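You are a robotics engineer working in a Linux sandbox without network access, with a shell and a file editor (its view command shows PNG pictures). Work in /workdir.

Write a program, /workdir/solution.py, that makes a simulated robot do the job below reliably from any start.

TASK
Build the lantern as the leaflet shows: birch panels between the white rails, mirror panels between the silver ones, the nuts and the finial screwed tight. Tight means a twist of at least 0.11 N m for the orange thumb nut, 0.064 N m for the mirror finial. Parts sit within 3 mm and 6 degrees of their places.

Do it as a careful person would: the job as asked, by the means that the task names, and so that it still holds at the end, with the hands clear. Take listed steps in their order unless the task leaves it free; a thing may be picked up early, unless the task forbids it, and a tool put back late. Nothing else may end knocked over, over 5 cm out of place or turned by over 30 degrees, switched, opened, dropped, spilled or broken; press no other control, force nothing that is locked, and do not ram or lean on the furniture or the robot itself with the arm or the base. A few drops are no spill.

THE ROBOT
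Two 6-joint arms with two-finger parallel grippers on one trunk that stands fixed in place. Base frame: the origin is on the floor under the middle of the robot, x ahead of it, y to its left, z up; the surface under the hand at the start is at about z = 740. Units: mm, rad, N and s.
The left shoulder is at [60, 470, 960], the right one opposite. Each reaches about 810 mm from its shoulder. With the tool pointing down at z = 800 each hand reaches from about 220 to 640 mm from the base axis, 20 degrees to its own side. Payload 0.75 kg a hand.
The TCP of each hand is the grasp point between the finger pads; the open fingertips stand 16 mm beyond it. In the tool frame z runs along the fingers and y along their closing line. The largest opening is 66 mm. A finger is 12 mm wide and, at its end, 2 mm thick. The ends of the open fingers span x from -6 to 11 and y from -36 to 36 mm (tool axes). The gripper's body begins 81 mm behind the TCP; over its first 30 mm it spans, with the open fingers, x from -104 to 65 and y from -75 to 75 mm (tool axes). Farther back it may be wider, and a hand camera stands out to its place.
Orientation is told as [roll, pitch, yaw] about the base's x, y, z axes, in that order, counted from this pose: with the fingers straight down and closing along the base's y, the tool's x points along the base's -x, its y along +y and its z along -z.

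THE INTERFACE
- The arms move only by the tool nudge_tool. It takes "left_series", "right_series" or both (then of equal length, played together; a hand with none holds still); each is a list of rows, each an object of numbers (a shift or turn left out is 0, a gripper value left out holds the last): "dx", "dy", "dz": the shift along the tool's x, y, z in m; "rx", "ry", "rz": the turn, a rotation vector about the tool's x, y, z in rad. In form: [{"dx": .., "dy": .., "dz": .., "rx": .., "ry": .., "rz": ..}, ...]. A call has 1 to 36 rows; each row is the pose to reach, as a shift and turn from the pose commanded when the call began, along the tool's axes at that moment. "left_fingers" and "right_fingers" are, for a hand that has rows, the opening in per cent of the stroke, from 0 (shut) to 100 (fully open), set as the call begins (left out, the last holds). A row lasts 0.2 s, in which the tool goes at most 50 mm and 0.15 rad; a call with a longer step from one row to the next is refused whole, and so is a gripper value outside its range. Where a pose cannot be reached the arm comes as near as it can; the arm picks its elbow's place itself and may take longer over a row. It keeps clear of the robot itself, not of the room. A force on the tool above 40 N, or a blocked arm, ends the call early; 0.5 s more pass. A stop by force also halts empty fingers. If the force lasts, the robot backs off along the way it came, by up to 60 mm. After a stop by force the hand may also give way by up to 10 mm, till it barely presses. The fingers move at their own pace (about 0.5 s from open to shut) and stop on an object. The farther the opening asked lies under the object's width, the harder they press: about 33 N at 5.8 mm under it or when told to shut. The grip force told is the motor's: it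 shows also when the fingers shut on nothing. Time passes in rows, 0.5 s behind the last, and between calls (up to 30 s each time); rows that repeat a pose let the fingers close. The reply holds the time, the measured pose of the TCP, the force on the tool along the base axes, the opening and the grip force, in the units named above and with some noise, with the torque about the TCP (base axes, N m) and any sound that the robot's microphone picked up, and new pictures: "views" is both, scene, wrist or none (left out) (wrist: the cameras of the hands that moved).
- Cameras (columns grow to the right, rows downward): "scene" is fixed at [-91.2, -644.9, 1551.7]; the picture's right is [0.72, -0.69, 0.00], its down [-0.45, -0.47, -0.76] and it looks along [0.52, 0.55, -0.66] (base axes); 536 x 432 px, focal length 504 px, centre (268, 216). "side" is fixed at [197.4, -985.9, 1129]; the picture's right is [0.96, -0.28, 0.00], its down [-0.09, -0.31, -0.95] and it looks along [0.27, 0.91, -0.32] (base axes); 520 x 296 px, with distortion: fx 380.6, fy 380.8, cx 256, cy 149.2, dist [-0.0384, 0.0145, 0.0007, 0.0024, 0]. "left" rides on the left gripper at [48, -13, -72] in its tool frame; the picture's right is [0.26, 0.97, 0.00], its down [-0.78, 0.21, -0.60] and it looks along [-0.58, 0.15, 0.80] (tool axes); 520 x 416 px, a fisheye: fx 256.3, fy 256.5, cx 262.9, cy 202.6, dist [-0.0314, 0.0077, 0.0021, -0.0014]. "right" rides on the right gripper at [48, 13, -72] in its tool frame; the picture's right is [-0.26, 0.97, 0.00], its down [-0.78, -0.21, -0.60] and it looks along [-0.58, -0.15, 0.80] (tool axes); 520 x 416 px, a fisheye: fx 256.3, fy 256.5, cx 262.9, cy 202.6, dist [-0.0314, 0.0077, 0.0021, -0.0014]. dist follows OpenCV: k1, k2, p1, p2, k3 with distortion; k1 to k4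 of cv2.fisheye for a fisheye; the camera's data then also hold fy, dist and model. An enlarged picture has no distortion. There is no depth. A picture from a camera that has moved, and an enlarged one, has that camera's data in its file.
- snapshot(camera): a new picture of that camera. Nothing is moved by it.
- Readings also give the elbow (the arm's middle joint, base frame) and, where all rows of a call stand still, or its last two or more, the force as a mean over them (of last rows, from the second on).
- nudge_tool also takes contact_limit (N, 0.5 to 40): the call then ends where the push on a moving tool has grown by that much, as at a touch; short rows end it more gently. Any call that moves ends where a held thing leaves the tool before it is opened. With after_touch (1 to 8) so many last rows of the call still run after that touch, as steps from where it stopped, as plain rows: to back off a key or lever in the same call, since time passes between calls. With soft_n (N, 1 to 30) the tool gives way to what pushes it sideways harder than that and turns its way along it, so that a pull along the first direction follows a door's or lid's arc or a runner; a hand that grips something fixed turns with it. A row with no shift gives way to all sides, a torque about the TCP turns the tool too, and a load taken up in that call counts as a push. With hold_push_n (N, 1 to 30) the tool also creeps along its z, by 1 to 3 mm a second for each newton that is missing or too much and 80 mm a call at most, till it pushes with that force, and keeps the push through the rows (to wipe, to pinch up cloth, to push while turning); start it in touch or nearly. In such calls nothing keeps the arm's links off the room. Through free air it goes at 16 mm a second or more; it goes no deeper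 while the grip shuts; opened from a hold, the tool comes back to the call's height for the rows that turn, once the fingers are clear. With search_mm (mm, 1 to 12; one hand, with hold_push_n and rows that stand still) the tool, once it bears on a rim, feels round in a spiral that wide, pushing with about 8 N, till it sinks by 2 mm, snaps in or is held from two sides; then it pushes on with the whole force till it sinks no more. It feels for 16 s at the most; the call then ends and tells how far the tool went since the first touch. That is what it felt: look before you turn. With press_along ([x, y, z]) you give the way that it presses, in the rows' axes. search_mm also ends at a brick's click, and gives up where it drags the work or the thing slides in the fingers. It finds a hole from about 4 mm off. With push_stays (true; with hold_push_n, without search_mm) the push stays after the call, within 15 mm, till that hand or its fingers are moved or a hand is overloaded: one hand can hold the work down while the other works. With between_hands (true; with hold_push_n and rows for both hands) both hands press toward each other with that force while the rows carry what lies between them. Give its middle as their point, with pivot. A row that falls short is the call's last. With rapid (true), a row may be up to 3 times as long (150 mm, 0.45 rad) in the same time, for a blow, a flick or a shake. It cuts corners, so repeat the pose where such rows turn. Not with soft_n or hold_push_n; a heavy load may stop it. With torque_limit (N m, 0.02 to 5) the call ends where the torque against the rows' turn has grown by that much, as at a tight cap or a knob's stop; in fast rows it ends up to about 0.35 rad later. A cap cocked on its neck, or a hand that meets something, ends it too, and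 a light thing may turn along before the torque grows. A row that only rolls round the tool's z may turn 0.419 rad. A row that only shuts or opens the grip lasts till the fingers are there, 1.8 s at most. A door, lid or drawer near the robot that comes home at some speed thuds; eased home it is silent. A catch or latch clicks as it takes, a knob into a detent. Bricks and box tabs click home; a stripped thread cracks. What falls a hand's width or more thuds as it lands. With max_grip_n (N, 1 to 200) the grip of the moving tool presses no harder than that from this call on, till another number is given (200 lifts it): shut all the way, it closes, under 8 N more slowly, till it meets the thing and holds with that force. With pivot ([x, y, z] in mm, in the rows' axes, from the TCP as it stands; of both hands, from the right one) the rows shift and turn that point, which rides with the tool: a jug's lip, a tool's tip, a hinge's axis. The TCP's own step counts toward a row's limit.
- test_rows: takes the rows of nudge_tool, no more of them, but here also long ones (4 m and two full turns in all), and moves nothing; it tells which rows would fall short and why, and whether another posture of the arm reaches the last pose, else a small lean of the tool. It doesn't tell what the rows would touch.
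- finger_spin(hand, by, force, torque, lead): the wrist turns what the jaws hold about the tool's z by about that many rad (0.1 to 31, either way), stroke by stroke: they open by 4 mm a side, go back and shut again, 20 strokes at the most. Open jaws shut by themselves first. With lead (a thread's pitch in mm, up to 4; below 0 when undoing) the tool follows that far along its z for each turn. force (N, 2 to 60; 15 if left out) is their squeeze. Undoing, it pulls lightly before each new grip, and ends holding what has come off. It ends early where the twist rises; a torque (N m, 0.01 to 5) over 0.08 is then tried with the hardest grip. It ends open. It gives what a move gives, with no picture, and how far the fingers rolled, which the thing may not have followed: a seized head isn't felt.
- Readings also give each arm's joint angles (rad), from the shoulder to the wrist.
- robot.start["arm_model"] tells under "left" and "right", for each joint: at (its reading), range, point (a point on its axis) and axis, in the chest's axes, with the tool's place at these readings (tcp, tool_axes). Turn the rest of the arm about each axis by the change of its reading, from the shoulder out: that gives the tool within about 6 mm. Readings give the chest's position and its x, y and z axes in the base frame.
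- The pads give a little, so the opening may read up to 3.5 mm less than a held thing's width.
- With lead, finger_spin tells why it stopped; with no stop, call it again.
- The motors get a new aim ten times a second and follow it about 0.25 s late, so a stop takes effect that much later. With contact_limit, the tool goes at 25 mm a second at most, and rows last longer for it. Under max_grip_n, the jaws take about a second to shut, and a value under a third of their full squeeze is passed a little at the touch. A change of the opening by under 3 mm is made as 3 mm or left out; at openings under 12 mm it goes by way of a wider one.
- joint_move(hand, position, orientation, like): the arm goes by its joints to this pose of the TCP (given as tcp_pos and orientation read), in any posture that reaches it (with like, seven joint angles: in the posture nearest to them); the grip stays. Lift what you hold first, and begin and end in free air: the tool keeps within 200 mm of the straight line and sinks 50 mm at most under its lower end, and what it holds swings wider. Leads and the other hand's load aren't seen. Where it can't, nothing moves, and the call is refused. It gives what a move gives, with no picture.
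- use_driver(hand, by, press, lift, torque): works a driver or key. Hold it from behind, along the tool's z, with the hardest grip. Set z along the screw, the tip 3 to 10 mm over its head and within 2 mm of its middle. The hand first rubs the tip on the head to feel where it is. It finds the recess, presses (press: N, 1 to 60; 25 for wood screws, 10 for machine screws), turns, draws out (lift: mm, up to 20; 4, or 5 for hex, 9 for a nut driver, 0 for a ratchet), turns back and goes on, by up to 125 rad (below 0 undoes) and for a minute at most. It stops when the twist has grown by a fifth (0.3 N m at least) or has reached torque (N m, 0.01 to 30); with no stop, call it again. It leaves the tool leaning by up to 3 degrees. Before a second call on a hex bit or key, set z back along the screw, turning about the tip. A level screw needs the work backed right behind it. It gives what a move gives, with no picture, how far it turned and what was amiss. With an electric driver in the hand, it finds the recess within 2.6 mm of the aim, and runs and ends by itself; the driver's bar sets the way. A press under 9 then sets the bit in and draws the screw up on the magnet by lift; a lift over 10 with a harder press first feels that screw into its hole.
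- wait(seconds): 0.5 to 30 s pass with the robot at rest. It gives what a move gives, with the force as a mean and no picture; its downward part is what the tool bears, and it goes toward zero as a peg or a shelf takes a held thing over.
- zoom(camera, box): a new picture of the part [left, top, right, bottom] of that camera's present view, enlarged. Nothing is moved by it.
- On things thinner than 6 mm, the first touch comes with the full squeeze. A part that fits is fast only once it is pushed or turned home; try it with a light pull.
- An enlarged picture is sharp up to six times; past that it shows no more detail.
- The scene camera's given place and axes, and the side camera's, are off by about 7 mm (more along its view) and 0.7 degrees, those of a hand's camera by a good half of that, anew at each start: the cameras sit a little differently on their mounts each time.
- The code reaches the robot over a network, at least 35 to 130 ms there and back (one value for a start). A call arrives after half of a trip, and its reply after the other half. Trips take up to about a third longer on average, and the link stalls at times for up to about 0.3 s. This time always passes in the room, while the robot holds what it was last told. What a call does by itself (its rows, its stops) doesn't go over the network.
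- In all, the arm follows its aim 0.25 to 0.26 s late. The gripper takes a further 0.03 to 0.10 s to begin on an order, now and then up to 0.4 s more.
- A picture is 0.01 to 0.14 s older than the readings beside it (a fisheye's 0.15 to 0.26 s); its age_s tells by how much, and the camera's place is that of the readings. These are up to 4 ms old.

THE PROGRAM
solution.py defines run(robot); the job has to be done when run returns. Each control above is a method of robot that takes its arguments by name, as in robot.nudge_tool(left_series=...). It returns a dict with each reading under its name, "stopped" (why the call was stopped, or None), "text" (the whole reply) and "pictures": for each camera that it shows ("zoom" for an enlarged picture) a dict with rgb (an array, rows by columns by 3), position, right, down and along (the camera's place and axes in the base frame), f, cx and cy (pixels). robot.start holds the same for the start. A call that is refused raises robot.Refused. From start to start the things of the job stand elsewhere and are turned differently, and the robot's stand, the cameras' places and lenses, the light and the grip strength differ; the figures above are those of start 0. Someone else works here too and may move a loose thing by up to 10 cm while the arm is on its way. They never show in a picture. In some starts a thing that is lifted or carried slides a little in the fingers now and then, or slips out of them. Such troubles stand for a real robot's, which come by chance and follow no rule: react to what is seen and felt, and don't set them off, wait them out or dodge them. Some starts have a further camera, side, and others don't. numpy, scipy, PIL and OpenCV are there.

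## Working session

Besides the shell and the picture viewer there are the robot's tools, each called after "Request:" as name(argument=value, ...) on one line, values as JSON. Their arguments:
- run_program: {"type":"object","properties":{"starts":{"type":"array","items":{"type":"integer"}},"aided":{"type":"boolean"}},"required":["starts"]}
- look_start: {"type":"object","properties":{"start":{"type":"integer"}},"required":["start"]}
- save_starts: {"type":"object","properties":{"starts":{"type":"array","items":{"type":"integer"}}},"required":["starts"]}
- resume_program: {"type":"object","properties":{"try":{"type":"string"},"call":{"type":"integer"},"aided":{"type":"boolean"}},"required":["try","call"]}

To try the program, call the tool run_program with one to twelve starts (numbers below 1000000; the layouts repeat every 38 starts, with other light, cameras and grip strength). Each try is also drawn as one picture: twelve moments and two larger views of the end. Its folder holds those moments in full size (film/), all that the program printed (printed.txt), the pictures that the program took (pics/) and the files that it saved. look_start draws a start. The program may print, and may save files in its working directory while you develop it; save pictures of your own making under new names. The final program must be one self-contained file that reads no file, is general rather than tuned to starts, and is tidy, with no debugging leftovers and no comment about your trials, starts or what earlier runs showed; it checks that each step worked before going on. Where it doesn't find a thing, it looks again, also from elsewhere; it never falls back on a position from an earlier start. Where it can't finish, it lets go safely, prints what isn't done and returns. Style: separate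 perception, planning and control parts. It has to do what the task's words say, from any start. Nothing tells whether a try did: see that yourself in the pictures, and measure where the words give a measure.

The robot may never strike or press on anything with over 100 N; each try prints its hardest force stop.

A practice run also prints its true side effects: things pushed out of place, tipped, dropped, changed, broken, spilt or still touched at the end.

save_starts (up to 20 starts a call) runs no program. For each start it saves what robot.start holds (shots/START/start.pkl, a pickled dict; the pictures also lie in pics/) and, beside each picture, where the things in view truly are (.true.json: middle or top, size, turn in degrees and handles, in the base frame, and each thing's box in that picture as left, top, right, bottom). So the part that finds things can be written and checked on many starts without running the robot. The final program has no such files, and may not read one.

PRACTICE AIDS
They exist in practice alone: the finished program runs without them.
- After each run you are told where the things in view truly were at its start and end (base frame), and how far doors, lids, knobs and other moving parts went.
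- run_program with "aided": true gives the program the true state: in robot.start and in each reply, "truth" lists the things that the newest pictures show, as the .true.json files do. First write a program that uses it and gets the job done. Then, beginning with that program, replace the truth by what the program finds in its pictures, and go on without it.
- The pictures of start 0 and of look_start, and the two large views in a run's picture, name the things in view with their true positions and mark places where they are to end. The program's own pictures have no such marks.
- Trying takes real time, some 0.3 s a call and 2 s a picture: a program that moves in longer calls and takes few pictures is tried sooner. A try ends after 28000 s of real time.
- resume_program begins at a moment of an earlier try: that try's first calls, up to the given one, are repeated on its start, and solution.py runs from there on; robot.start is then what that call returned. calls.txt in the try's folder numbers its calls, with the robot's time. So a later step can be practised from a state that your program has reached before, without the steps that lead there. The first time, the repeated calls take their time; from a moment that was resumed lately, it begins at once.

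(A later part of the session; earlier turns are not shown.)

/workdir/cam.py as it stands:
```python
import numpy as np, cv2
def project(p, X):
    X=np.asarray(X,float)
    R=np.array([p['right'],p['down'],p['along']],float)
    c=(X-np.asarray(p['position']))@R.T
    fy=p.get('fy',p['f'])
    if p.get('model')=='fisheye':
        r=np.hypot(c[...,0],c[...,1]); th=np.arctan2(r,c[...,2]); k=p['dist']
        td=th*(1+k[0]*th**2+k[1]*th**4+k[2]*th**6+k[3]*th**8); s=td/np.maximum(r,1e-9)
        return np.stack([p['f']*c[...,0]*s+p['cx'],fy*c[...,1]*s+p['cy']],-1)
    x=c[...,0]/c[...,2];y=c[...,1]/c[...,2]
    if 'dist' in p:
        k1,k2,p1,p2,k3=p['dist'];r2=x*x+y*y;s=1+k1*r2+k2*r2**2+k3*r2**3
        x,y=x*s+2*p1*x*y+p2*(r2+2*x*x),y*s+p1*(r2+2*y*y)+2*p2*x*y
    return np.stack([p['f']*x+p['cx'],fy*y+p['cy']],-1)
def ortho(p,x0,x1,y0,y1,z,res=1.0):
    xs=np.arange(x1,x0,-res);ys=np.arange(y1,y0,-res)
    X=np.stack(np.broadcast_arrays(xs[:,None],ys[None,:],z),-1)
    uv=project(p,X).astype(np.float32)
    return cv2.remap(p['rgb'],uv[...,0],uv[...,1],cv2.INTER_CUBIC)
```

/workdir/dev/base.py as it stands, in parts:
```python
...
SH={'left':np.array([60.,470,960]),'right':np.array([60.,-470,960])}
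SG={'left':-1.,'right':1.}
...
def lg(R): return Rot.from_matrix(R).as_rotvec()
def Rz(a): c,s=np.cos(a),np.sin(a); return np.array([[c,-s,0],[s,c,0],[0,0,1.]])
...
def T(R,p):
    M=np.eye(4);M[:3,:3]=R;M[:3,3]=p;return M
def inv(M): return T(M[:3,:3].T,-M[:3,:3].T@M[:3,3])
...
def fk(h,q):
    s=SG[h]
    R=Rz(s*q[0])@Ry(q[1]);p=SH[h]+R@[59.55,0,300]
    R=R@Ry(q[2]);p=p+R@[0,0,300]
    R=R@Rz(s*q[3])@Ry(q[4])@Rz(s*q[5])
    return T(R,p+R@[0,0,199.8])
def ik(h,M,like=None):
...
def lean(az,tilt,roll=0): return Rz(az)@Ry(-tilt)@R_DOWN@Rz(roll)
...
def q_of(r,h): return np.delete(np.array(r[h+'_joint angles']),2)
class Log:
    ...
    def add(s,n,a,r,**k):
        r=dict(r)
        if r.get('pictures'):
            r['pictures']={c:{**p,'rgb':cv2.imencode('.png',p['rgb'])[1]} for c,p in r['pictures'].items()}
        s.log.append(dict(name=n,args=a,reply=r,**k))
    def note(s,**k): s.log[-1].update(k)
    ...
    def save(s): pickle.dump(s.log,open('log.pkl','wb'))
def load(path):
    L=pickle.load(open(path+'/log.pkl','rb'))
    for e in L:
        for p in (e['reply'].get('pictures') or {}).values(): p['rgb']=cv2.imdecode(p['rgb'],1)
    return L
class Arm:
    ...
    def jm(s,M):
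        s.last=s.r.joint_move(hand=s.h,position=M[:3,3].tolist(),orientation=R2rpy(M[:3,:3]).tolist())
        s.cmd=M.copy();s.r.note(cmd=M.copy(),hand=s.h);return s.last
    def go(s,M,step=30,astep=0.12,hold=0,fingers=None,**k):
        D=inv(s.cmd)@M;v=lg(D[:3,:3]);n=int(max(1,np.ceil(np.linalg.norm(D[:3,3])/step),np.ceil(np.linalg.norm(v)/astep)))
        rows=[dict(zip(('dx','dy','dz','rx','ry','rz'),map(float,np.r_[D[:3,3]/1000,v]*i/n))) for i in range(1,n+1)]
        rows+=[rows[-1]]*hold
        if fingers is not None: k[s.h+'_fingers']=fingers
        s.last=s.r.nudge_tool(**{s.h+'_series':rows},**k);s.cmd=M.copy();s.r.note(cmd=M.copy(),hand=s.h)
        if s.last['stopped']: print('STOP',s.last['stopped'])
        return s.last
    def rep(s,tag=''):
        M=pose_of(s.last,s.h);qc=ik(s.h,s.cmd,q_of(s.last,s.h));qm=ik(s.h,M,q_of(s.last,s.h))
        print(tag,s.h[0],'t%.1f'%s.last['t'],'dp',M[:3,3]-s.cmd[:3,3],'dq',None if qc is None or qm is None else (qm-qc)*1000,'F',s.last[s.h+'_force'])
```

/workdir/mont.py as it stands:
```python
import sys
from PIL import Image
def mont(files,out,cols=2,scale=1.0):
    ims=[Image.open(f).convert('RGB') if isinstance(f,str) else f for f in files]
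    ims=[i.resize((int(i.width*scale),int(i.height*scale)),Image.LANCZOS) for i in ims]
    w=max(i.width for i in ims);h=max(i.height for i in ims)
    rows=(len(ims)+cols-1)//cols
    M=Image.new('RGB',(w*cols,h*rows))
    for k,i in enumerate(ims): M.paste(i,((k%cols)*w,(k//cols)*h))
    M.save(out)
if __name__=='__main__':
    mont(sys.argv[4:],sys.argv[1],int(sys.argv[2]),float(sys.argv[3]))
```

Request:
run_program(starts=[0])

```text
start 0: the program ran to its end; ended at 89 s after 81 calls; force stops 0; side effects: none; picture: runs/003_start0/film.png
truly, at the start (base frame, mm): battery candle middle [299.0, -51.0, 787.0], turned 45.0 degrees; silver post middle [315.0, 135.0, 797.0], turned -90.0 degrees; birch panel middle [470.0, 145.0, 797.0], turned -90.0 degrees; silver post middle [315.0, 215.0, 797.0], turned -90.0 degrees; mirror panel middle [555.0, 185.0, 797.0], turned -90.0 degrees; silver post middle [315.0, 295.0, 797.0], turned -90.0 degrees; birch panel middle [470.0, 235.0, 797.0], turned -90.0 degrees; silver post middle [375.0, 175.0, 797.0], turned -90.0 degrees; mirror panel middle [555.0, 275.0, 797.0], turned -90.0 degrees; silver post middle [375.0, 255.0, 797.0], turned -90.0 degrees; birch panel middle [470.0, 325.0, 797.0], turned -90.0 degrees; silver post middle [375.0, 335.0, 797.0], turned -90.0 degrees; mirror panel middle [555.0, 365.0, 797.0], turned -90.0 degrees; top frame middle [461.0, -408.0, 754.0], turned 102.0 degrees; lantern roof middle [504.0, -227.0, 774.0], turned -132.0 degrees; orange thumb nut middle [315.0, -255.0, 760.0], turned -90.0 degrees
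truly, at the end (base frame, mm): battery candle middle [299.0, -51.0, 787.0], turned 45.0 degrees; silver post middle [315.0, 135.0, 797.0], turned -90.0 degrees; birch panel middle [470.0, 145.0, 797.0], turned -90.0 degrees; silver post middle [315.0, 215.0, 797.0], turned -90.0 degrees; mirror panel middle [555.0, 185.0, 797.0], turned -90.0 degrees; silver post middle [315.0, 295.0, 797.0], turned -90.0 degrees; birch panel middle [470.0, 235.0, 797.0], turned -90.0 degrees; silver post middle [375.0, 175.0, 797.0], turned -90.0 degrees; mirror panel middle [555.0, 275.0, 797.0], turned -90.0 degrees; silver post middle [375.0, 255.0, 797.0], turned -90.0 degrees; birch panel middle [470.0, 325.0, 797.0], turned -90.0 degrees; silver post middle [375.0, 335.0, 797.0], turned -90.0 degrees; mirror panel middle [555.0, 365.0, 797.0], turned -90.0 degrees; top frame middle [461.0, -408.0, 754.0], turned 102.0 degrees; lantern roof middle [504.0, -227.0, 774.0], turned -132.0 degrees; orange thumb nut middle [315.0, -255.0, 760.0], turned -90.0 degrees
q [-296.48  505.09 -788.83   -4.48 1546.32 -526.38] F [12.1, -8.0, 0.5]
ax1 -1 l t76.8 dp [ 16.  175.9  -3.7] dq [-294.93  500.79 -772.42   -2.27 1537.89 -526.57] F [12.1, -7.6, -0.7]
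ax2 +1 l t77.6 dp [ 15.7 175.3  -4.8] dq [-293.74  502.89 -771.66   -1.34 1535.04 -525.11] F [-1.0, 1.3, -3.1]
ax2 +1 l t78.3 dp [ 16.8 174.   -2.9] dq [-293.34  503.45 -782.08    0.44 1536.09 -524.81] F [-6.9, 4.6, -3.0]
ax2 +1 l t79.1 dp [ 17.  173.9  -4.1] dq [-293.39  506.37 -782.55    0.36 1533.64 -524.84] F [-6.9, 4.2, -3.1]
ax2 +1 l t79.8 dp [ 17.3 172.9  -2.8] dq [-292.22  507.45 -789.69    1.34 1535.85 -523.1 ] F [-8.7, 7.4, -2.1]
ax2 +1 l t80.6 dp [ 17.4 172.8  -4.2] dq [-291.55  509.16 -787.65   -0.29 1531.12 -523.49] F [-9.1, 6.4, -1.8]
ax2 +1 l t81.4 dp [ 17.9 171.1  -3.3] dq [-290.5   511.23 -796.53    3.87 1531.35 -521.52] F [-0.4, -0.5, 0.3]
ax2 +1 l t82.2 dp [ 18.  170.9  -5.1] dq [-290.    511.98 -792.08    3.2  1523.58 -522.26] F [-1.6, 0.5, 1.3]
ax2 +1 l t82.9 dp [ 18.  170.8  -6.6] dq [-289.85  514.11 -790.11    3.29 1519.48 -522.04] F [-0.2, 0.7, 1.0]
ax2 -1 l t83.6 dp [ 18.4 170.7  -6. ] dq [-290.49  514.2  -793.61    4.17 1522.08 -521.71] F [6.7, -4.9, 1.9]
ax2 -1 l t84.4 dp [ 16.9 171.6  -9. ] dq [-290.07  512.7  -778.11    3.63 1516.14 -521.22] F [8.9, -5.0, 0.5]
ax2 -1 l t85.1 dp [ 15.8 172.3 -10. ] dq [-290.31  509.37 -767.5     4.47 1513.21 -521.26] F [11.1, -8.0, 1.1]
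ax2 -1 l t85.9 dp [ 14.3 173.5 -11.9] dq [-290.11  503.58 -749.28    3.02 1504.94 -521.84] F [13.8, -8.8, -0.3]
ax2 -1 l t86.6 dp [ 13.3 174.3 -11.1] dq [-290.3   495.71 -738.11    2.91 1501.64 -522.08] F [13.7, -8.6, -0.2]
ax2 -1 l t87.4 dp [ 12.2 175.  -10.2] dq [-289.62  486.91 -725.98    1.42 1497.34 -522.43] F [13.9, -9.4, 0.3]
ax2 -1 l t88.1 dp [ 11.1 175.9  -9.1] dq [-290.49  479.16 -715.64    2.85 1495.73 -522.34] F [14.5, -9.6, -0.3]
ax2 -1 l t88.9 dp [ 10.1 177.2  -8.1] dq [-290.89  469.95 -702.78    0.79 1491.9  -522.63] F [13.4, -9.3, -1.5]
[0, 2.3, 4.3, 7.2, 10.2, 11.4, 14.4, 15.6, 23.5, 31.2, 37.8, 38.8, 42.1, 43.1, 49.1, 51.7, 54.1, 56.5, 57.7, 62.0, 65.3, 67.9, 71.5, 74.6, 79.2, 85.3, 91.9, 94.3, 98.9, 102.6, 105.6, 108.1, 110.7, 118.0, 119.8, 121.0, 122.1, 123.1, 124.1, 125.2, 126.4, 128.3, 129.5, 130.7, 131.9, 133.0, 134.0, 135.1, 136.6, 137.7, 138.9, 140.0, 141.1, 142.3, 143.3, 144.6, 145.6, 146.6, 147.6, 148.5, 149.5, 150.5, 152.1, 153.2, 154.2, 155.4, 156.4, 157.4, 158.5, 160.0, 161.1, 162.2, 163.3, 164.3, 165.4, 166.7, 168.1, 169.1, 170.3, 171.4, 172.5, 173.6]
```

```bash
cd /workdir; ls runs/003_start0; head -52 runs/003_start0/printed.txt
```

```text
calls.txt
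film
film.png
log.pkl
pics
printed.txt
solution.py
/workdir/runs/003_start0 True 2
jm l t1.4 dp [ 0.4 -0.5 -6.2] dq [ 1.62 24.76 -4.55 -1.2   7.77  3.49] F [5.6, -4.0, 2.1]
t: 1.4
left_tcp_pos: [330.4, 329.5, 993.8]
left_orientation: [0.0, 0.028, -0.522]
left_force: [5.6, -4.0, 2.1]
left_wrist_torque: [0.11, 0.15, 0.03]
left_gripper_width: 66.0
left_finger_force: 0.0
left_joint angles: [0.48, -0.133, 0.0, 1.946, 0.0, 1.358, -0.044]
left_elbow: [76.8, 460.9, 1265.0]
right_tcp_pos: [395.1, -130.5, 965.2]
right_orientation: [-0.009, 0.012, 0.004]
right_force: [3.1, 3.3, 1.9]
right_wrist_torque: [-0.16, 0.14, 0.03]
right_gripper_width: 66.0
right_finger_force: 0.0
right_joint angles: [0.791, 0.445, 0.0, 1.26, 0.002, 1.45, 0.787]
right_elbow: [188.9, -339.9, 1205.1]
chest position: [-0.1, 0.0, 959.9]
chest axes: [[1.0, 0.0, 0.0], [0.0, 1.0, 0.0], [0.0, 0.0, 1.0]]
jm r t2.7 dp [-2.5 -1.7 -8.4] dq [ 0.72  3.78 21.31  2.44 -6.15  5.45] F [-8.8, -10.1, -2.4]
0 r t3.9 dp [-1.5 -0.6 -6.3] dq [ 0.61 10.62  1.94  2.3   4.4   0.29] F [0.4, 0.7, 1.8]
1 r t5.2 dp [-0.1 -1.8 -3.5] dq [-2.74  5.89  0.94  2.3   5.11 -4.2 ] F [1.5, 2.5, 2.7]
2 r t6.7 dp [ -2.   -2.7 -19. ] dq [-2.02 36.27  0.24  5.49  3.88 -4.7 ] F [7.0, 9.5, -1.4]
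3 r t10.5 dp [-1.8 -1.8 -8.7] dq [ 0.36  4.28 20.98  0.37 -6.26 -3.74] F [-10.6, -13.0, -3.1]
4 r t13.9 dp [ -1.2  -1.9 -15.8] dq [  -0.92   21.76   11.06    1.4    -3.58 4599.72] F [7.7, 8.5, 1.5]
5 r t16.9 dp [ -9.9 -13.5  -8.8] dq [-153.24  436.84 -772.63  457.55  869.1  4515.84] F [-5.9, -4.7, -0.4]
6 r t18.3 dp [-73.2 -17.2 -21.7] dq [ -96.46  328.73 -540.62  539.49  848.29 4559.45] F [12.8, 13.6, 1.0]
7 r t21.4 dp [-75.2 -18.5 -24.9] dq [ -96.57  312.05 -496.17  541.46  826.5  4398.74] F [14.3, 13.9, 0.1]
8 r t22.1 dp [-75.6 -18.8 -25.2] dq [ -96.96  303.38 -478.05  542.53  815.61 3002.72] F [14.7, 14.1, -0.2]
9 r t22.9 dp [ 25.7 101.    6.3] dq [ -106.62   692.21 -1186.98   540.99   957.73  2991.93] F [8.4, 8.4, -0.8]
10 r t23.7 dp [ 49.2 124.9  84. ] dq [ -116.18   631.93 -1406.98   558.64  1207.91  2964.14] F [-12.1, -12.5, -2.4]
11 r t25.7 dp [ 48.5 125.   71.8] dq [-103.37  -29.05  -55.83  745.32 -420.49 2699.73] F [9.2, 7.5, -2.1]
12 r t27.5 dp [66.6 70.  49.8] dq [-218.5   157.73 -305.01  598.6    -4.14 2830.95] F [0.0, -0.2, -3.9]
 r t28.5 dp [ 70.  301.3  61.1] dq [ 243.03  642.54 -991.03  585.11  139.56 2566.6 ] F [-9.8, -7.7, -3.0]
0 l t30.4 dp [-4.5  3.7 -4.6] dq [-0.49  0.02 16.61  0.76  3.35 -4.87] F [-4.7, 4.0, -0.6]
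1 l t31.8 dp [-0.2  0.2 -0.1] dq [ 0.09  0.98 -0.94 -0.35  2.77 -3.74] F [0.5, -1.4, 3.8]
2 l t34.2 dp [-3.   4.1 -5.2] dq [-1.87  2.61 15.8   0.74 -2.42  5.19] F [-5.5, 5.5, -1.1]
3 l t38.0 dp [-4.   1.9 -6. ] dq [ 2.18  3.38 16.34  1.   -5.61  1.97] F [-5.9, 4.7, -0.4]
4 l t41.1 dp [-32.5 -20.4  -6.5] dq [   79.22   -29.77    72.31    -4.12   -28.17 -4411.81] F [-5.8, 3.4, -0.3]
5 l t41.9 dp [-63.1 -21.3  -6.3] dq [  117.46  -113.58   212.34   -10.65   -83.92 -3595.72] F [-5.4, 4.5, -0.1]
6 l t43.9 dp [-64.  -24.8  -6.5] dq [  -14.04   495.84  -836.92   537.68  1239.18 -4074.1 ] F [-10.2, 7.8, -1.5]
7 l t44.6 dp [ 16.  135.1 -36.5] dq [ -229.3    133.7    -26.37    20.05   430.87 -3065.53] F [-10.4, 7.3, -1.3]
8 l t45.8 dp [ 14.8 135.9 -37.3] dq [ -234.88   637.77  -930.66    41.15  1540.25 -3064.83] F [-11.7, 9.4, -0.8]
9 l t46.6 dp [-15.4 185.3 -47.3] dq [ -253.11   465.66  -614.22    57.65  1397.26 -1693.7 ] F [-3.9, 2.1, -0.3]
10 l t47.3 dp [-15.4 185.2 -47.4] dq [-253.01  468.36 -618.26   57.97 1400.59 -471.71] F [-3.0, 2.2, 1.3]
 l t52.7 dp [ 17.  173.4  -5.5] dq [-292.62  521.6  -801.78    0.97 1555.18 -531.36] F [12.3, -9.5, -1.7]
ax0 +1 l t53.5 dp [ 15.5 173.4  -5.4] dq [-289.95  518.63 -797.42   -1.28 1553.81 -527.25] F [12.9, -8.7, -1.0]
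ax0 +1 l t54.2 dp [ 14.  173.6  -5.3] dq [-287.59  515.04 -791.88   -3.75 1551.87 -523.53] F [3.7, -3.0, -2.9]
ax0 +1 l t54.9 dp [ 13.2 174.6  -4.6] dq [-287.46  510.93 -787.81   -6.85 1550.93 -518.92] F [3.7, -2.3, -1.8]
ax0 +1 l t55.7 dp [ 11.8 174.6  -4.5] dq [-284.32  507.49 -783.    -10.73 1548.56 -515.51] F [-2.4, 0.4, -2.0]
```

```bash
cd /workdir; python3 - <<'E'
import sys; sys.path.insert(0,'dev')
from base import *
from mont import mont
from PIL import Image
L=load('runs/003_start0')
ims=[]
for i,e in enumerate(L[:34]):
    r=e['reply']
    t=r['text'].split('\n')
    extra=[l for l in t if not l.startswith(('t:','left_','right_','chest'))]
    if extra and e['name']!='zoom' and i<14: print(i,e['name'],extra)
    for c,p in (r.get('pictures') or {}).items():
        if i>0:
            im=p['rgb'].copy();cv2.putText(im,str(i),(5,25),0,0.8,(255,255,0),2);ims.append(Image.fromarray(im))
print(L[3]['reply'].keys())
mont(ims[:12],'tmp/a.png',4,0.9)
E
```

```text
3 nudge_tool ["right joints allow a turn about the tool's z of: [2.967, -2.967]"]
4 nudge_tool ["right joints allow a turn about the tool's z of: [2.967, -2.967]"]
6 nudge_tool ["right joints allow a turn about the tool's z of: [2.967, -2.967]"]
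8 nudge_tool ["right joints allow a turn about the tool's z of: [1.396, -4.538]"]
9 nudge_tool ['right hand out of reach, approached as far as the arm can: row 14 (row 14: joint 6 at its end (1 is at the shoulder); short by 2.0 mm and 0.157 rad)', "right joints allow a turn about the tool's z of: [0.0, -6.109]"]
10 nudge_tool ["right joints allow a turn about the tool's z of: [1.047, -4.887]"]
12 nudge_tool ["right joints allow a turn about the tool's z of: [1.222, -4.712]"]
dict_keys(['stopped', 'text', 't', 'left_tcp_pos', 'left_orientation', 'left_force', 'left_mean force', 'left_wrist_torque', 'left_gripper_width', 'left_finger_force', 'left_joint angles', 'left_elbow', 'right_tcp_pos', 'right_orientation', 'right_force', 'right_mean force', 'right_wrist_torque', 'right_gripper_width', 'right_finger_force', 'right_joint angles', 'right_elbow', "right joints allow a turn about the tool's z of", 'chest position', 'chest axes', 'pictures'])
```

View /workdir/tmp/a.png

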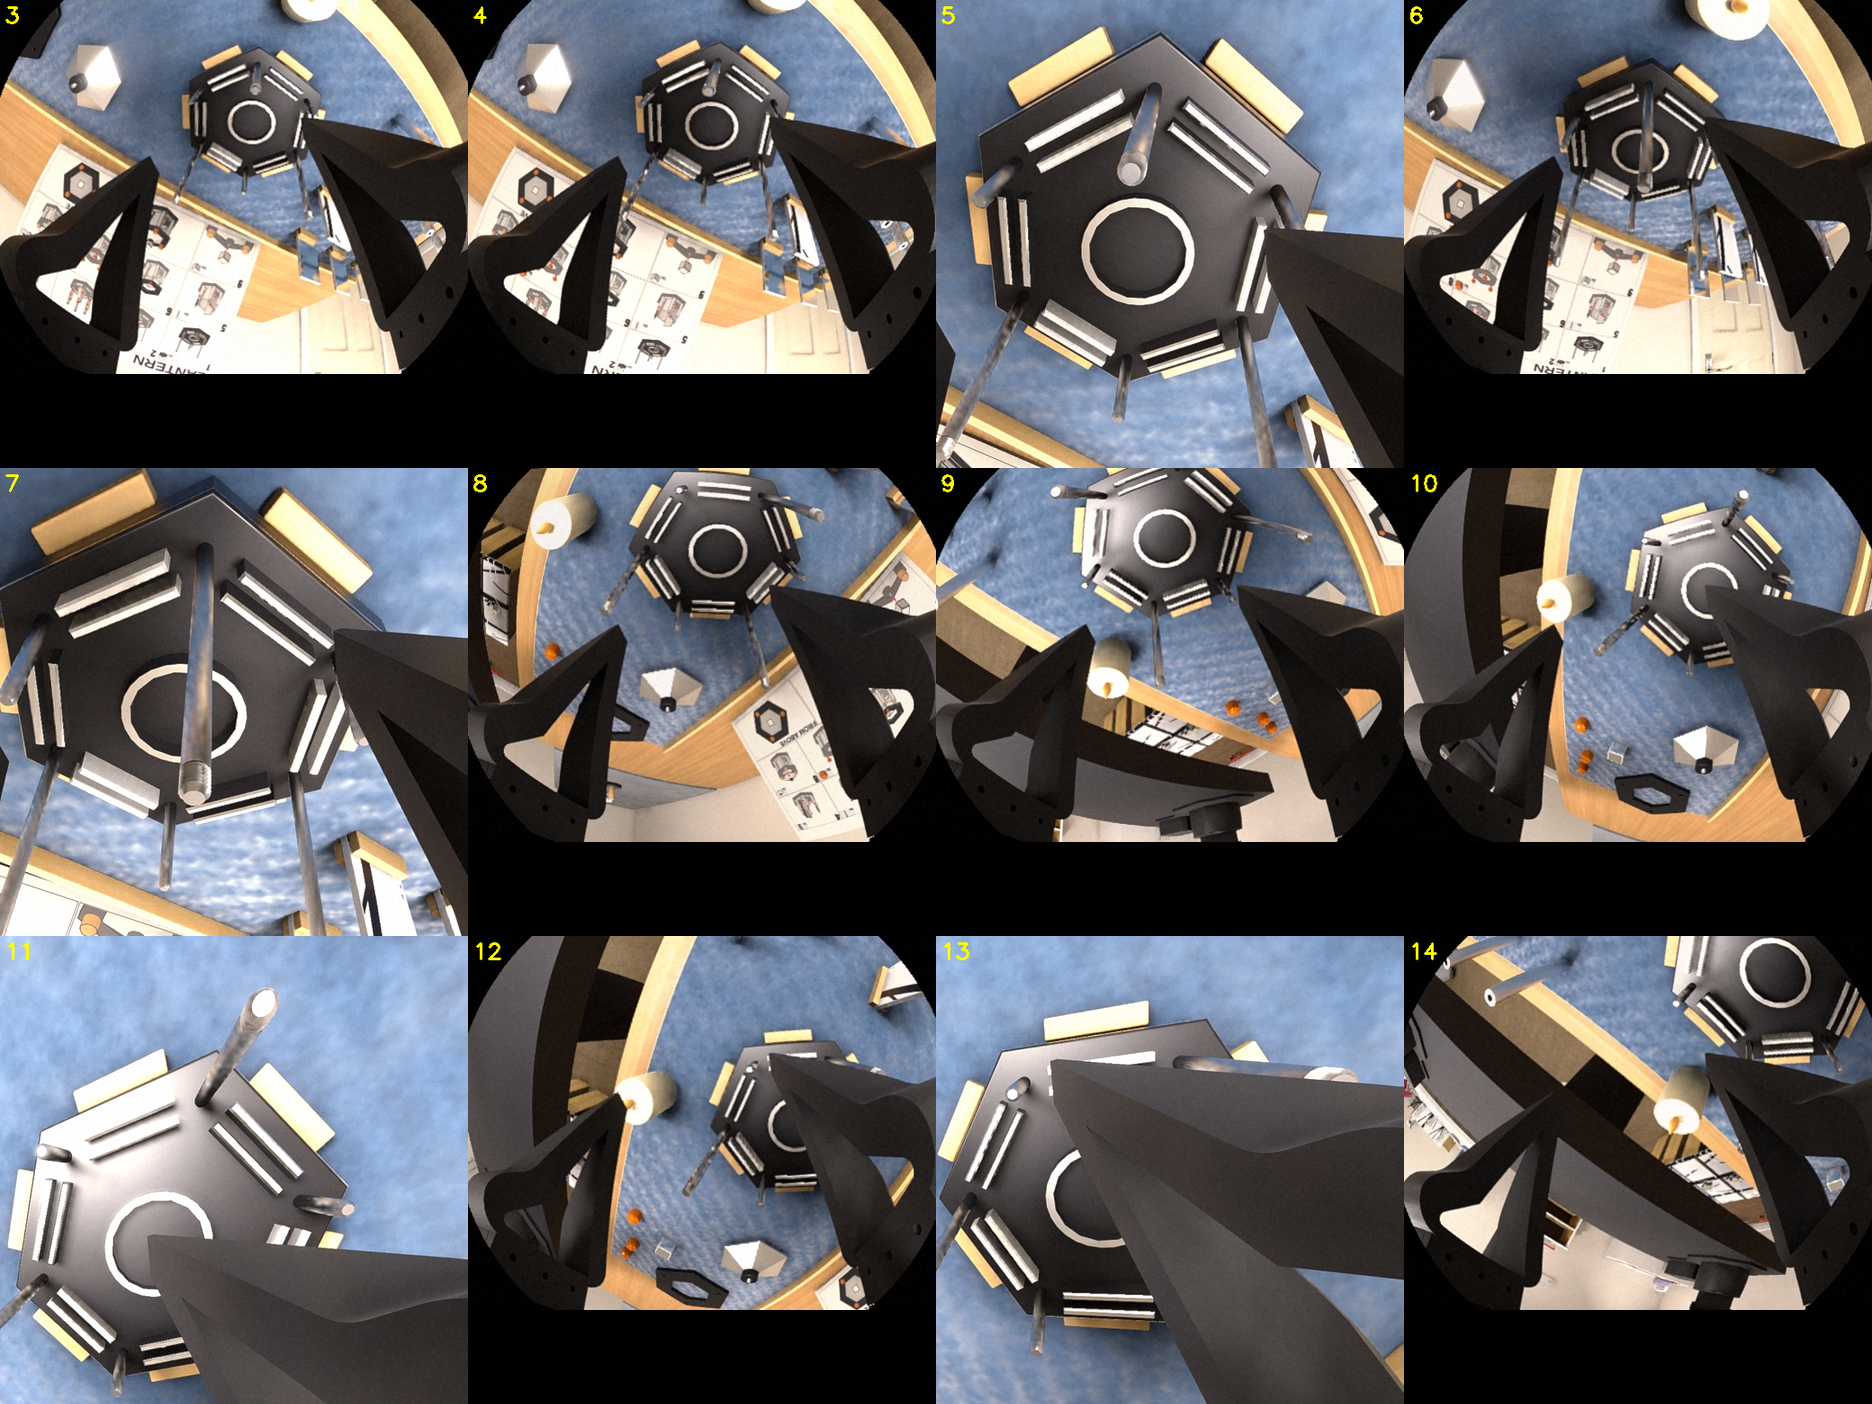

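```bash
cd /workdir; cat >> dev/base.py <<'E'
    def q(s): return ik(s.h,s.cmd,q_of(s.last,s.h))
    def goj(s,M,hold=0,fingers=None,**k):
        q0=s.q();q1=ik(s.h,M)
        if q1[4]<0.2 or np.abs(q1[[3,5]]).max()>2.9: print('wrist?',q1)
        ts=np.linspace(0,1,201);Ms=[fk(s.h,q0+(q1-q0)*t) for t in ts]
        c=np.r_[0,np.cumsum([max(np.linalg.norm(a[:3,3]-b[:3,3])/40,np.linalg.norm(lg(a[:3,:3].T@b[:3,:3]))/0.13) for a,b in zip(Ms,Ms[1:])])]
        n=int(np.ceil(c[-1]+1e-6));path=[fk(s.h,q0+(q1-q0)*t) for t in np.interp(np.arange(1,n+1)/n*c[-1],c,ts)]+[M]*hold
        while path:
            part,path=path[:20],path[20:]
            rows=[]
            for P in part:
                D=inv(s.cmd)@P;rows.append(dict(zip(('dx','dy','dz','rx','ry','rz'),map(float,np.r_[D[:3,3]/1000,lg(D[:3,:3])]))))
            kk=dict(k) if not path else {}
            if fingers is not None: kk[s.h+'_fingers']=fingers
            s.last=s.r.nudge_tool(**{s.h+'_series':rows},**kk);s.cmd=part[-1].copy();s.r.note(cmd=s.cmd.copy(),hand=s.h)
            if s.last['stopped'] or 'out of reach' in s.last['text']: print('STOP',s.last['stopped'],s.last['text'][-400:]);raise SystemExit
        return s.last
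E
cat >> dev/base.py <<'E'
def pix(p,X):
    c=np.array([p['right'],p['down'],p['along']])@(np.array(X,float)-p['position'])
    r=np.hypot(c[0],c[1]);th=np.arctan2(r,c[2]);return c[:2]/r*th*(1-0.0314*th*th)*p['f']+[p['cx'],p['cy']]
def zoom_at(r,h,p,X,w):
    u=pix(p,X);u=np.clip(u,[w,w],[520-w,416-w])
    return r.zoom(camera=h,box=[float(u[0]-w),float(u[1]-w),float(u[0]+w),float(u[1]+w)])
def lookat(h,C,X,roll=0):
    """tool pose whose camera is at C and looks at X"""
    s=-SG[h];Rc=np.array([[-0.2588*s,0.9659,0],[-0.776,-0.208*s,-0.596],[-0.576,-0.154*s,0.803]]).T;Rc=Rot.from_matrix(Rc).as_matrix()
    Tc=T(Rc,[48,13*s,-72]);z=np.array(X,float)-C;z/=np.linalg.norm(z)
    o=np.r_[(np.array(C)-SH[h])[:2],0];o/=np.linalg.norm(o);x=np.cross(o,z);x/=np.linalg.norm(x);y=np.cross(z,x)
    return T(np.c_[x,y,z]@Rz(roll),C)@inv(Tc)
E
cat > dev/e2.py <<'E'
def run(robot):
    r=Log(robot)
    try: main(r)
    finally: r.save()
def main(r):
    L,R=Arm(r,'left'),Arm(r,'right')
    d=np.radians
    L.jm(T(lean(d(-30),0),[330,330,1000]))
    R.jm(T(lean(d(50),d(0)),[330,-200,1000]))
    B=np.array([430,0,770.])
    rng=np.random.default_rng(0)
    for A,az0 in ((R,52),(L,-52)):
        s=SG[A.h]
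        P=[((400,-40,925),0,0,0),((410,-20,930),0,0,90),((410,-20,930),0,0,-90),((380,-60,920),0,15,0),((350,-100,930),0,25,0),((440,10,940),0,25,140),((440,10,940),0,35,-140),((430,0,930),40,30,-70),((430,0,930),-40,30,70),((430,0,930),60,35,-100),((430,0,930),-60,35,100),((330,-130,950),0,0,0),((310,-180,880),0,10,0),((480,-110,930),30,15,0),((380,-20,990),0,10,30)]
        for k,(p,az,t,ro) in enumerate(P):
            p=np.array(p,float);p[1]*=s
            M=T(lean(d(az0+az*s),d(t),d(ro*s)),p)
            while ik(A.h,M) is None or ik(A.h,M)[2]<0.45: M[:2,3]+=(SH[A.h]-M[:3,3])[:2]*0.01
            A.goj(M,hold=2,views='wrist');A.rep(k)
            pic=A.last['pictures'][A.h]
            if k in (0,1,2,3,4,5,6,12): zoom_at(r,A.h,pic,B,95)
            if k==4:
                for ax in range(3):
                    for st in [1]*7+[-1]*7:
                        M[ax,3]+=st*3;A.go(M);A.rep('ax%d %+d'%(ax,st))
                        if st==1 and rng.random()<0.15: r.wait(seconds=2);A.last=r.log[-1]['reply'];A.rep('  wait')
                    r.snapshot(camera=A.h)
        A.goj(T(lean(d(az0),0),[300,-300*s,1000]),hold=2,views='wrist')
        if A is R:
            for p,t in (((330,-300,850),0),((380,-290,830),0),((450,-230,870),0),((430,-400,880),0)):
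                A.goj(T(lean(d(20),d(t)),p),hold=2,views='wrist');A.rep()
                r.zoom(camera='right',box=[160,30,360,230])
            A.goj(T(lean(d(az0),0),[300,-300*s,1000]))
        else:
            for p,az,t in (((320,290,920),-30,0),((320,220,900),-30,10),((440,240,900),0,0),((520,280,900),0,10)):
                A.goj(T(lean(d(az),d(t)),p),hold=2,views='wrist');A.rep()
                r.zoom(camera='left',box=[160,30,360,230])
            for f in (50,25,8,0): A.go(A.cmd,hold=3,fingers=f,views='wrist')
    print([round(e.get('wall',0),1) for e in r.log][-1])
E
cat dev/base.py dev/e2.py > solution.py; python3 - <<'E'
import sys; sys.path.insert(0,'dev')
from base import *
d=np.radians
for h,az0 in(('right',52),('left',-52)):
  s=SG[h];q0=None
  for p,az,t,ro in [((400,-40,925),0,0,0),((410,-20,930),0,0,90),((410,-20,930),0,0,-90),((380,-60,920),0,15,0),((350,-100,930),0,25,0),((440,10,940),0,25,140),((440,10,940),0,35,-140),((430,0,930),40,30,-70),((430,0,930),-40,30,70),((430,0,930),60,35,-100),((430,0,930),-60,35,100),((330,-130,950),0,0,0),((310,-180,880),0,10,0),((480,-110,930),30,15,0),((380,-20,990),0,10,30)]:
    p=np.array(p,float);p[1]*=s
    M=T(lean(d(az0+az*s),d(t),d(ro*s)),p)
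    while ik(h,M) is None or ik(h,M)[2]<0.45: M[:2,3]+=(SH[h]-M[:3,3])[:2]*0.01
    q=ik(h,M)
    if h=='right': print(q,M[:3,3],'' if q0 is None else min(fk(h,q0+(q-q0)*t)[2,3] for t in np.linspace(0,1,20)))
    q0=q
E
```

```text
[ 0.9   0.75  0.86  0.    1.53 -0.01] [400. -40. 925.] 
[0.91 0.9  0.58 0.   1.67 1.57] [410. -20. 930.] 924.9999999999998
[ 0.91  0.9   0.58  0.    1.67 -1.57] [410. -20. 930.] 930.0
[ 0.91  0.45  1.44 -0.    1.    0.  ] [380. -60. 920.] 920.0
[ 0.91  0.19  1.83  0.    0.68 -0.  ] [ 350. -100.  930.] 920.0
[0.9  0.66 1.05 0.   1.   2.43] [440.  10. 940.] 930.0000000000001
[ 0.9   0.55  1.29  0.01  0.69 -2.46] [440.  10. 940.] 939.4861857442321
[ 0.78  0.66  1.1   0.44  1.05 -2.2 ] [430.   0. 930.] 927.9560860657075
[ 1.03  0.66  1.1  -0.43  1.04  2.2 ] [430.   0. 930.] 914.1494312829367
[ 0.72  0.78  0.92  0.6   1.27 -3.11] [430.   0. 930.] 905.7713264315638
[ 1.09  0.77  0.93 -0.6   1.27  3.1 ] [430.   0. 930.] 896.8894379363396
[ 0.9   0.3   1.54  0.    1.3  -0.01] [ 330. -130.  950.] 930.0
[ 0.85  0.14  2.04  0.01  0.79 -0.06] [ 310. -180.  880.] 880.0000000000001
[ 0.64  0.61  1.13  0.2   1.22 -0.84] [ 480. -110.  930.] 880.0000000000001
[ 0.96  0.6   0.93 -0.01  1.44  0.57] [380. -20. 990.] 930.0
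```

```bash
cd /workdir; sed -i 's/((430,0,930),40,30,-70),((430,0,930),-40,30,70),((430,0,930),60,35,-100),((430,0,930),-60,35,100)/((430,0,950),40,30,-20),((430,0,950),-40,30,20),((420,-10,960),75,45,40),((420,-10,960),-75,45,-40)/' dev/e2.py; cat dev/base.py dev/e2.py > solution.py
```

```text
(no output)
```

Request:
run_program(starts=[0,38])

```text
start 0: the program ran to its end; ended at 226 s after 174 calls; force stops 0; side effects: none; picture: runs/004_start0/film.png
truly, at the start (base frame, mm): battery candle middle [299.0, -51.0, 787.0], turned 45.0 degrees; silver post middle [315.0, 135.0, 797.0], turned -90.0 degrees; birch panel middle [470.0, 145.0, 797.0], turned -90.0 degrees; silver post middle [315.0, 215.0, 797.0], turned -90.0 degrees; mirror panel middle [555.0, 185.0, 797.0], turned -90.0 degrees; silver post middle [315.0, 295.0, 797.0], turned -90.0 degrees; birch panel middle [470.0, 235.0, 797.0], turned -90.0 degrees; silver post middle [375.0, 175.0, 797.0], turned -90.0 degrees; mirror panel middle [555.0, 275.0, 797.0], turned -90.0 degrees; silver post middle [375.0, 255.0, 797.0], turned -90.0 degrees; birch panel middle [470.0, 325.0, 797.0], turned -90.0 degrees; silver post middle [375.0, 335.0, 797.0], turned -90.0 degrees; mirror panel middle [555.0, 365.0, 797.0], turned -90.0 degrees; top frame middle [461.0, -408.0, 754.0], turned 102.0 degrees; lantern roof middle [504.0, -227.0, 774.0], turned -132.0 degrees; orange thumb nut middle [315.0, -255.0, 760.0], turned -90.0 degrees
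truly, at the end (base frame, mm): battery candle middle [299.0, -51.0, 787.0], turned 45.0 degrees; silver post middle [315.0, 135.0, 797.0], turned -90.0 degrees; birch panel middle [470.0, 145.0, 797.0], turned -90.0 degrees; silver post middle [315.0, 215.0, 797.0], turned -90.0 degrees; mirror panel middle [555.0, 185.0, 797.0], turned -90.0 degrees; silver post middle [315.0, 295.0, 797.0], turned -90.0 degrees; birch panel middle [470.0, 235.0, 797.0], turned -90.0 degrees; silver post middle [375.0, 175.0, 797.0], turned -90.0 degrees; mirror panel middle [555.0, 275.0, 797.0], turned -90.0 degrees; silver post middle [375.0, 255.0, 797.0], turned -90.0 degrees; birch panel middle [470.0, 325.0, 797.0], turned -90.0 degrees; silver post middle [375.0, 335.0, 797.0], turned -90.0 degrees; mirror panel middle [555.0, 365.0, 797.0], turned -90.0 degrees; top frame middle [461.0, -408.0, 754.0], turned 102.0 degrees; lantern roof middle [504.0, -227.0, 774.0], turned -132.0 degrees; orange thumb nut middle [315.0, -255.0, 760.0], turned -90.0 degrees
, -2.1]
ax2 +1 l t162.7 dp [ -2.4   4.1 -12.7] dq [-2.35 17.2  12.91  3.46  1.23 -3.36] F [-1.9, 3.0, -2.9]
ax2 +1 l t163.4 dp [ -3.1   4.6 -15.4] dq [-1.72 21.36 14.86  3.02  2.11 -2.43] F [-0.6, 2.1, -4.1]
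ax2 +1 l t164.2 dp [ -2.8   4.7 -17.4] dq [-2.48 25.05 16.33  3.44 -1.04 -3.45] F [-0.8, 0.9, -3.8]
ax2 +1 l t164.9 dp [ -2.9   4.6 -18.6] dq [-2.12 27.73 16.01  3.18 -0.4  -2.9 ] F [-0.3, -0.1, -4.7]
ax2 +1 l t165.7 dp [ -2.5   4.2 -19.3] dq [-2.29 30.85 13.49  3.23  1.   -3.07] F [-0.6, -0.4, -4.6]
ax2 -1 l t166.4 dp [ -2.1   3.5 -15.6] dq [-1.99 26.27  7.9   3.09  6.17 -2.68] F [2.2, -3.6, -2.2]
ax2 -1 l t167.2 dp [ -1.1   2.2 -11.8] dq [-1.54 22.22  2.32  1.7   6.79  0.58] F [2.7, -2.9, -0.1]
ax2 -1 l t167.9 dp [-0.5  1.3 -8.3] dq [-1.32 17.75 -2.1   1.58  8.68  0.86] F [3.7, -4.2, 0.8]
ax2 -1 l t168.7 dp [-0.1  0.8 -6. ] dq [-1.75 14.43 -4.35  3.09  9.26 -2.51] F [2.7, -2.3, 1.9]
ax2 -1 l t169.4 dp [-0.7  1.5 -5. ] dq [-1.66  9.54 -0.45  3.08  8.25 -2.42] F [2.2, -2.6, 2.8]
ax2 -1 l t170.2 dp [-0.2  1.1 -2.5] dq [-2.04  5.78 -2.81  3.36  9.37 -3.  ] F [0.7, -1.3, 3.0]
ax2 -1 l t170.9 dp [-0.4  1.2 -2.1] dq [-1.79  3.8  -0.85  3.26  7.39 -2.72] F [1.0, -1.9, 2.7]
5 l t176.3 dp [ -2.9   2.  -10.7] dq [ 0.99  8.73 14.24  2.55 -0.34 -3.23] F [-7.5, 10.3, -1.0]
6 l t185.5 dp [ -1.9   1.5 -24.6] dq [ 1.05 37.12  4.97 -0.65 -0.59 -0.22] F [7.6, -9.2, -1.6]
7 l t188.9 dp [ -2.    2.6 -10.4] dq [ 1.2   8.14 14.09 -6.93 -0.52 -0.79] F [-8.5, 9.0, -1.5]
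8 l t193.3 dp [ -0.6   1.9 -10.6] dq [-3.04 10.86 10.78  7.13 -4.65 -4.94] F [0.8, 0.2, 0.4]
9 l t197.3 dp [ -0.5   2.1 -10.2] dq [ 0.05  6.81 16.59 -9.51 -5.2   1.87] F [-4.8, 2.9, 0.3]
10 l t201.5 dp [ -1.4   0.1 -11.5] dq [-0.07 13.66  8.31  8.86 -4.02 -3.48] F [-0.2, 1.2, 0.6]
11 l t204.1 dp [ -0.8   0.9 -13.4] dq [ 2.52 30.04  1.35 -5.31  1.6   5.49] F [6.1, -8.6, 0.1]
12 l t205.7 dp [-3.5  1.9 -9.5] dq [ 4.93 21.7   4.28 -3.39  1.45  8.6 ] F [4.9, -6.7, -1.3]
13 l t207.7 dp [-3.2  4.2 -8.7] dq [-2.1   1.25 24.67 -1.27 -5.04 -1.22] F [-9.6, 6.9, -1.6]
14 l t210.5 dp [ -1.9   1.2 -11.6] dq [ 1.13 12.73 13.93  1.21 -1.26  0.3 ] F [-5.9, 9.4, -2.5]
 l t214.7 dp [-0.6  0.6 -0.5] dq [-0.1   1.36  0.28 -0.67  3.43 -1.19] F [-0.1, 1.1, 1.6]
 l t216.2 dp [-1.4  1.9 -1.4] dq [-4.25  1.63  1.76  8.34  7.77 -9.97] F [0.1, 0.9, 2.4]
 l t218.2 dp [-4.2  3.7 -5.6] dq [-1.98  0.74 19.24 -0.65 -3.35 -8.79] F [-7.9, 4.6, 0.1]
 l t219.9 dp [-3.4  2.4 -8.5] dq [-3.54 10.95  9.55  5.54  1.89 -2.92] F [-4.7, 1.9, 0.4]
477.9

start 38: the program ran to its end; ended at 230 s after 174 calls; force stops 0; side effects: none; picture: runs/004_start38/film.png
truly, at the start (base frame, mm): battery candle middle [299.0, -51.0, 787.0], turned 45.0 degrees; silver post middle [315.0, 135.0, 797.0], turned -90.0 degrees; birch panel middle [470.0, 145.0, 797.0], turned -90.0 degrees; silver post middle [315.0, 215.0, 797.0], turned -90.0 degrees; mirror panel middle [555.0, 185.0, 797.0], turned -90.0 degrees; silver post middle [315.0, 295.0, 797.0], turned -90.0 degrees; birch panel middle [470.0, 235.0, 797.0], turned -90.0 degrees; silver post middle [375.0, 175.0, 797.0], turned -90.0 degrees; mirror panel middle [555.0, 275.0, 797.0], turned -90.0 degrees; silver post middle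 [375.0, 255.0, 797.0], turned -90.0 degrees; birch panel middle [470.0, 325.0, 797.0], turned -90.0 degrees; silver post middle [375.0, 335.0, 797.0], turned -90.0 degrees; mirror panel middle [555.0, 365.0, 797.0], turned -90.0 degrees; top frame middle [461.0, -408.0, 754.0], turned 103.0 degrees; lantern roof middle [504.0, -227.0, 774.0], turned -132.0 degrees; orange thumb nut middle [315.0, -255.0, 760.0], turned -90.0 degrees
truly, at the end (base frame, mm): battery candle middle [299.0, -51.0, 787.0], turned 45.0 degrees; silver post middle [315.0, 135.0, 797.0], turned -90.0 degrees; birch panel middle [470.0, 145.0, 797.0], turned -90.0 degrees; silver post middle [315.0, 215.0, 797.0], turned -90.0 degrees; mirror panel middle [555.0, 185.0, 797.0], turned -90.0 degrees; silver post middle [315.0, 295.0, 797.0], turned -90.0 degrees; birch panel middle [470.0, 235.0, 797.0], turned -90.0 degrees; silver post middle [375.0, 175.0, 797.0], turned -90.0 degrees; mirror panel middle [555.0, 275.0, 797.0], turned -90.0 degrees; silver post middle [375.0, 255.0, 797.0], turned -90.0 degrees; birch panel middle [470.0, 325.0, 797.0], turned -90.0 degrees; silver post middle [375.0, 335.0, 797.0], turned -90.0 degrees; mirror panel middle [555.0, 365.0, 797.0], turned -90.0 degrees; top frame middle [461.0, -408.0, 754.0], turned 103.0 degrees; lantern roof middle [504.0, -227.0, 774.0], turned -132.0 degrees; orange thumb nut middle [315.0, -255.0, 760.0], turned -90.0 degrees
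.3]
ax2 +1 l t165.4 dp [ -2.1   4.8 -13.1] dq [-3.26 15.86 16.92  1.6  -3.44  0.87] F [-2.8, 3.5, -3.3]
ax2 +1 l t166.1 dp [ -2.2   4.2 -14.6] dq [-2.1  20.63 14.4   0.89 -1.7   2.5 ] F [-2.6, 3.1, -3.2]
ax2 +1 l t166.9 dp [ -2.    4.3 -16. ] dq [-2.67 23.72 14.22  1.22 -1.6   1.73] F [-1.0, 2.4, -3.0]
ax2 +1 l t167.7 dp [ -2.3   4.4 -17.8] dq [-2.62 26.85 15.16  2.34 -1.68 -0.89] F [0.0, 0.1, -4.6]
ax2 +1 l t168.4 dp [ -2.5   5.  -19.1] dq [-3.17 28.7  15.82  2.61  0.82 -1.58] F [0.8, 0.1, -5.1]
ax2 -1 l t169.2 dp [ -2.1   4.4 -15.5] dq [-3.02 24.03 10.73  2.54  5.58 -1.39] F [0.9, -0.2, -2.0]
ax2 -1 l t170.0 dp [ -1.2   2.7 -11.6] dq [-2.14 20.6   3.91  2.05  6.83 -0.23] F [2.0, -3.2, -0.6]
ax2 -1 l t170.7 dp [-0.2  2.1 -8.1] dq [-3.2  16.16 -0.57  2.72  8.74 -1.71] F [1.0, -1.2, 1.1]
ax2 -1 l t171.5 dp [-0.2  1.7 -6.2] dq [-2.57 11.57  1.07  2.38  4.7  -0.9 ] F [3.2, -2.3, 2.0]
ax2 -1 l t172.2 dp [ 0.4  1.3 -3.9] dq [-3.15  7.92 -0.39  2.79  3.8  -1.75] F [2.5, -1.7, 1.8]
ax2 -1 l t173.0 dp [-0.2  1.5 -2.7] dq [-1.82  4.71 -0.24  0.67  6.85  2.9 ] F [0.4, -0.5, 1.9]
ax2 -1 l t173.8 dp [ 0.3  1.4 -2.5] dq [-2.68  5.19 -1.36  1.23  6.5   1.68] F [0.9, -1.1, 3.8]
5 l t179.2 dp [-2.4  2.6 -9.1] dq [ 0.94  9.11  7.36 -1.83  9.06  0.77] F [-6.7, 8.9, -2.3]
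6 l t188.5 dp [ -1.8   2.  -24.2] dq [-0.65 34.63  8.67  4.47 -3.68 -5.61] F [7.7, -10.7, -1.1]
7 l t192.0 dp [ -2.6   2.7 -10.8] dq [ 1.23  9.25 13.05 -5.75  3.26 -1.32] F [-9.0, 7.3, -1.9]
8 l t196.4 dp [ -1.1   1.  -10.7] dq [-1.43 13.19  6.86  7.27 -2.39 -5.91] F [1.1, 0.2, 0.5]
9 l t200.4 dp [ -0.3   2.3 -10.5] dq [-0.44  4.65 21.67 -9.33 -9.04  1.6 ] F [-12.3, 9.1, -0.6]
10 l t204.6 dp [ -0.4   0.9 -11.9] dq [-2.43 13.47  9.69  9.47 -5.19 -2.22] F [-1.3, 4.1, -0.9]
11 l t207.2 dp [  0.1   0.4 -13. ] dq [ 0.26 32.05 -3.17 -2.27  3.1   2.43] F [6.6, -8.7, 1.2]
12 l t208.8 dp [-0.4  0.7 -9.9] dq [  2.31  32.36 -10.04  -7.39   8.94   1.89] F [5.9, -6.7, -2.0]
13 l t210.9 dp [-0.9  4.3 -8. ] dq [-4.62  9.18  8.12 -2.43  5.77  3.18] F [-9.5, 6.7, -1.5]
14 l t213.8 dp [ -1.6   1.1 -13.9] dq [-0.14 20.41  7.56  3.79  4.35 -2.76] F [-4.8, 7.7, -3.8]
 l t218.0 dp [-1.2 -1.1 -1.1] dq [ 4.67  4.95 -1.75  0.64  3.78 -1.04] F [1.0, -0.5, 3.4]
 l t219.5 dp [-2.1  0.2 -1.7] dq [-0.06  4.01 -0.11  9.58  6.96 -4.67] F [-0.3, 0.3, 3.8]
 l t221.6 dp [-4.8  0.9 -5.9] dq [ 6.51  4.53 14.24 -6.23 -1.24  3.89] F [-6.8, 3.9, -0.3]
 l t223.3 dp [-4.5  0.9 -6.4] dq [ 1.46  9.07  4.97  2.24 12.11  1.21] F [-3.8, 1.5, 0.4]
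488.5
```

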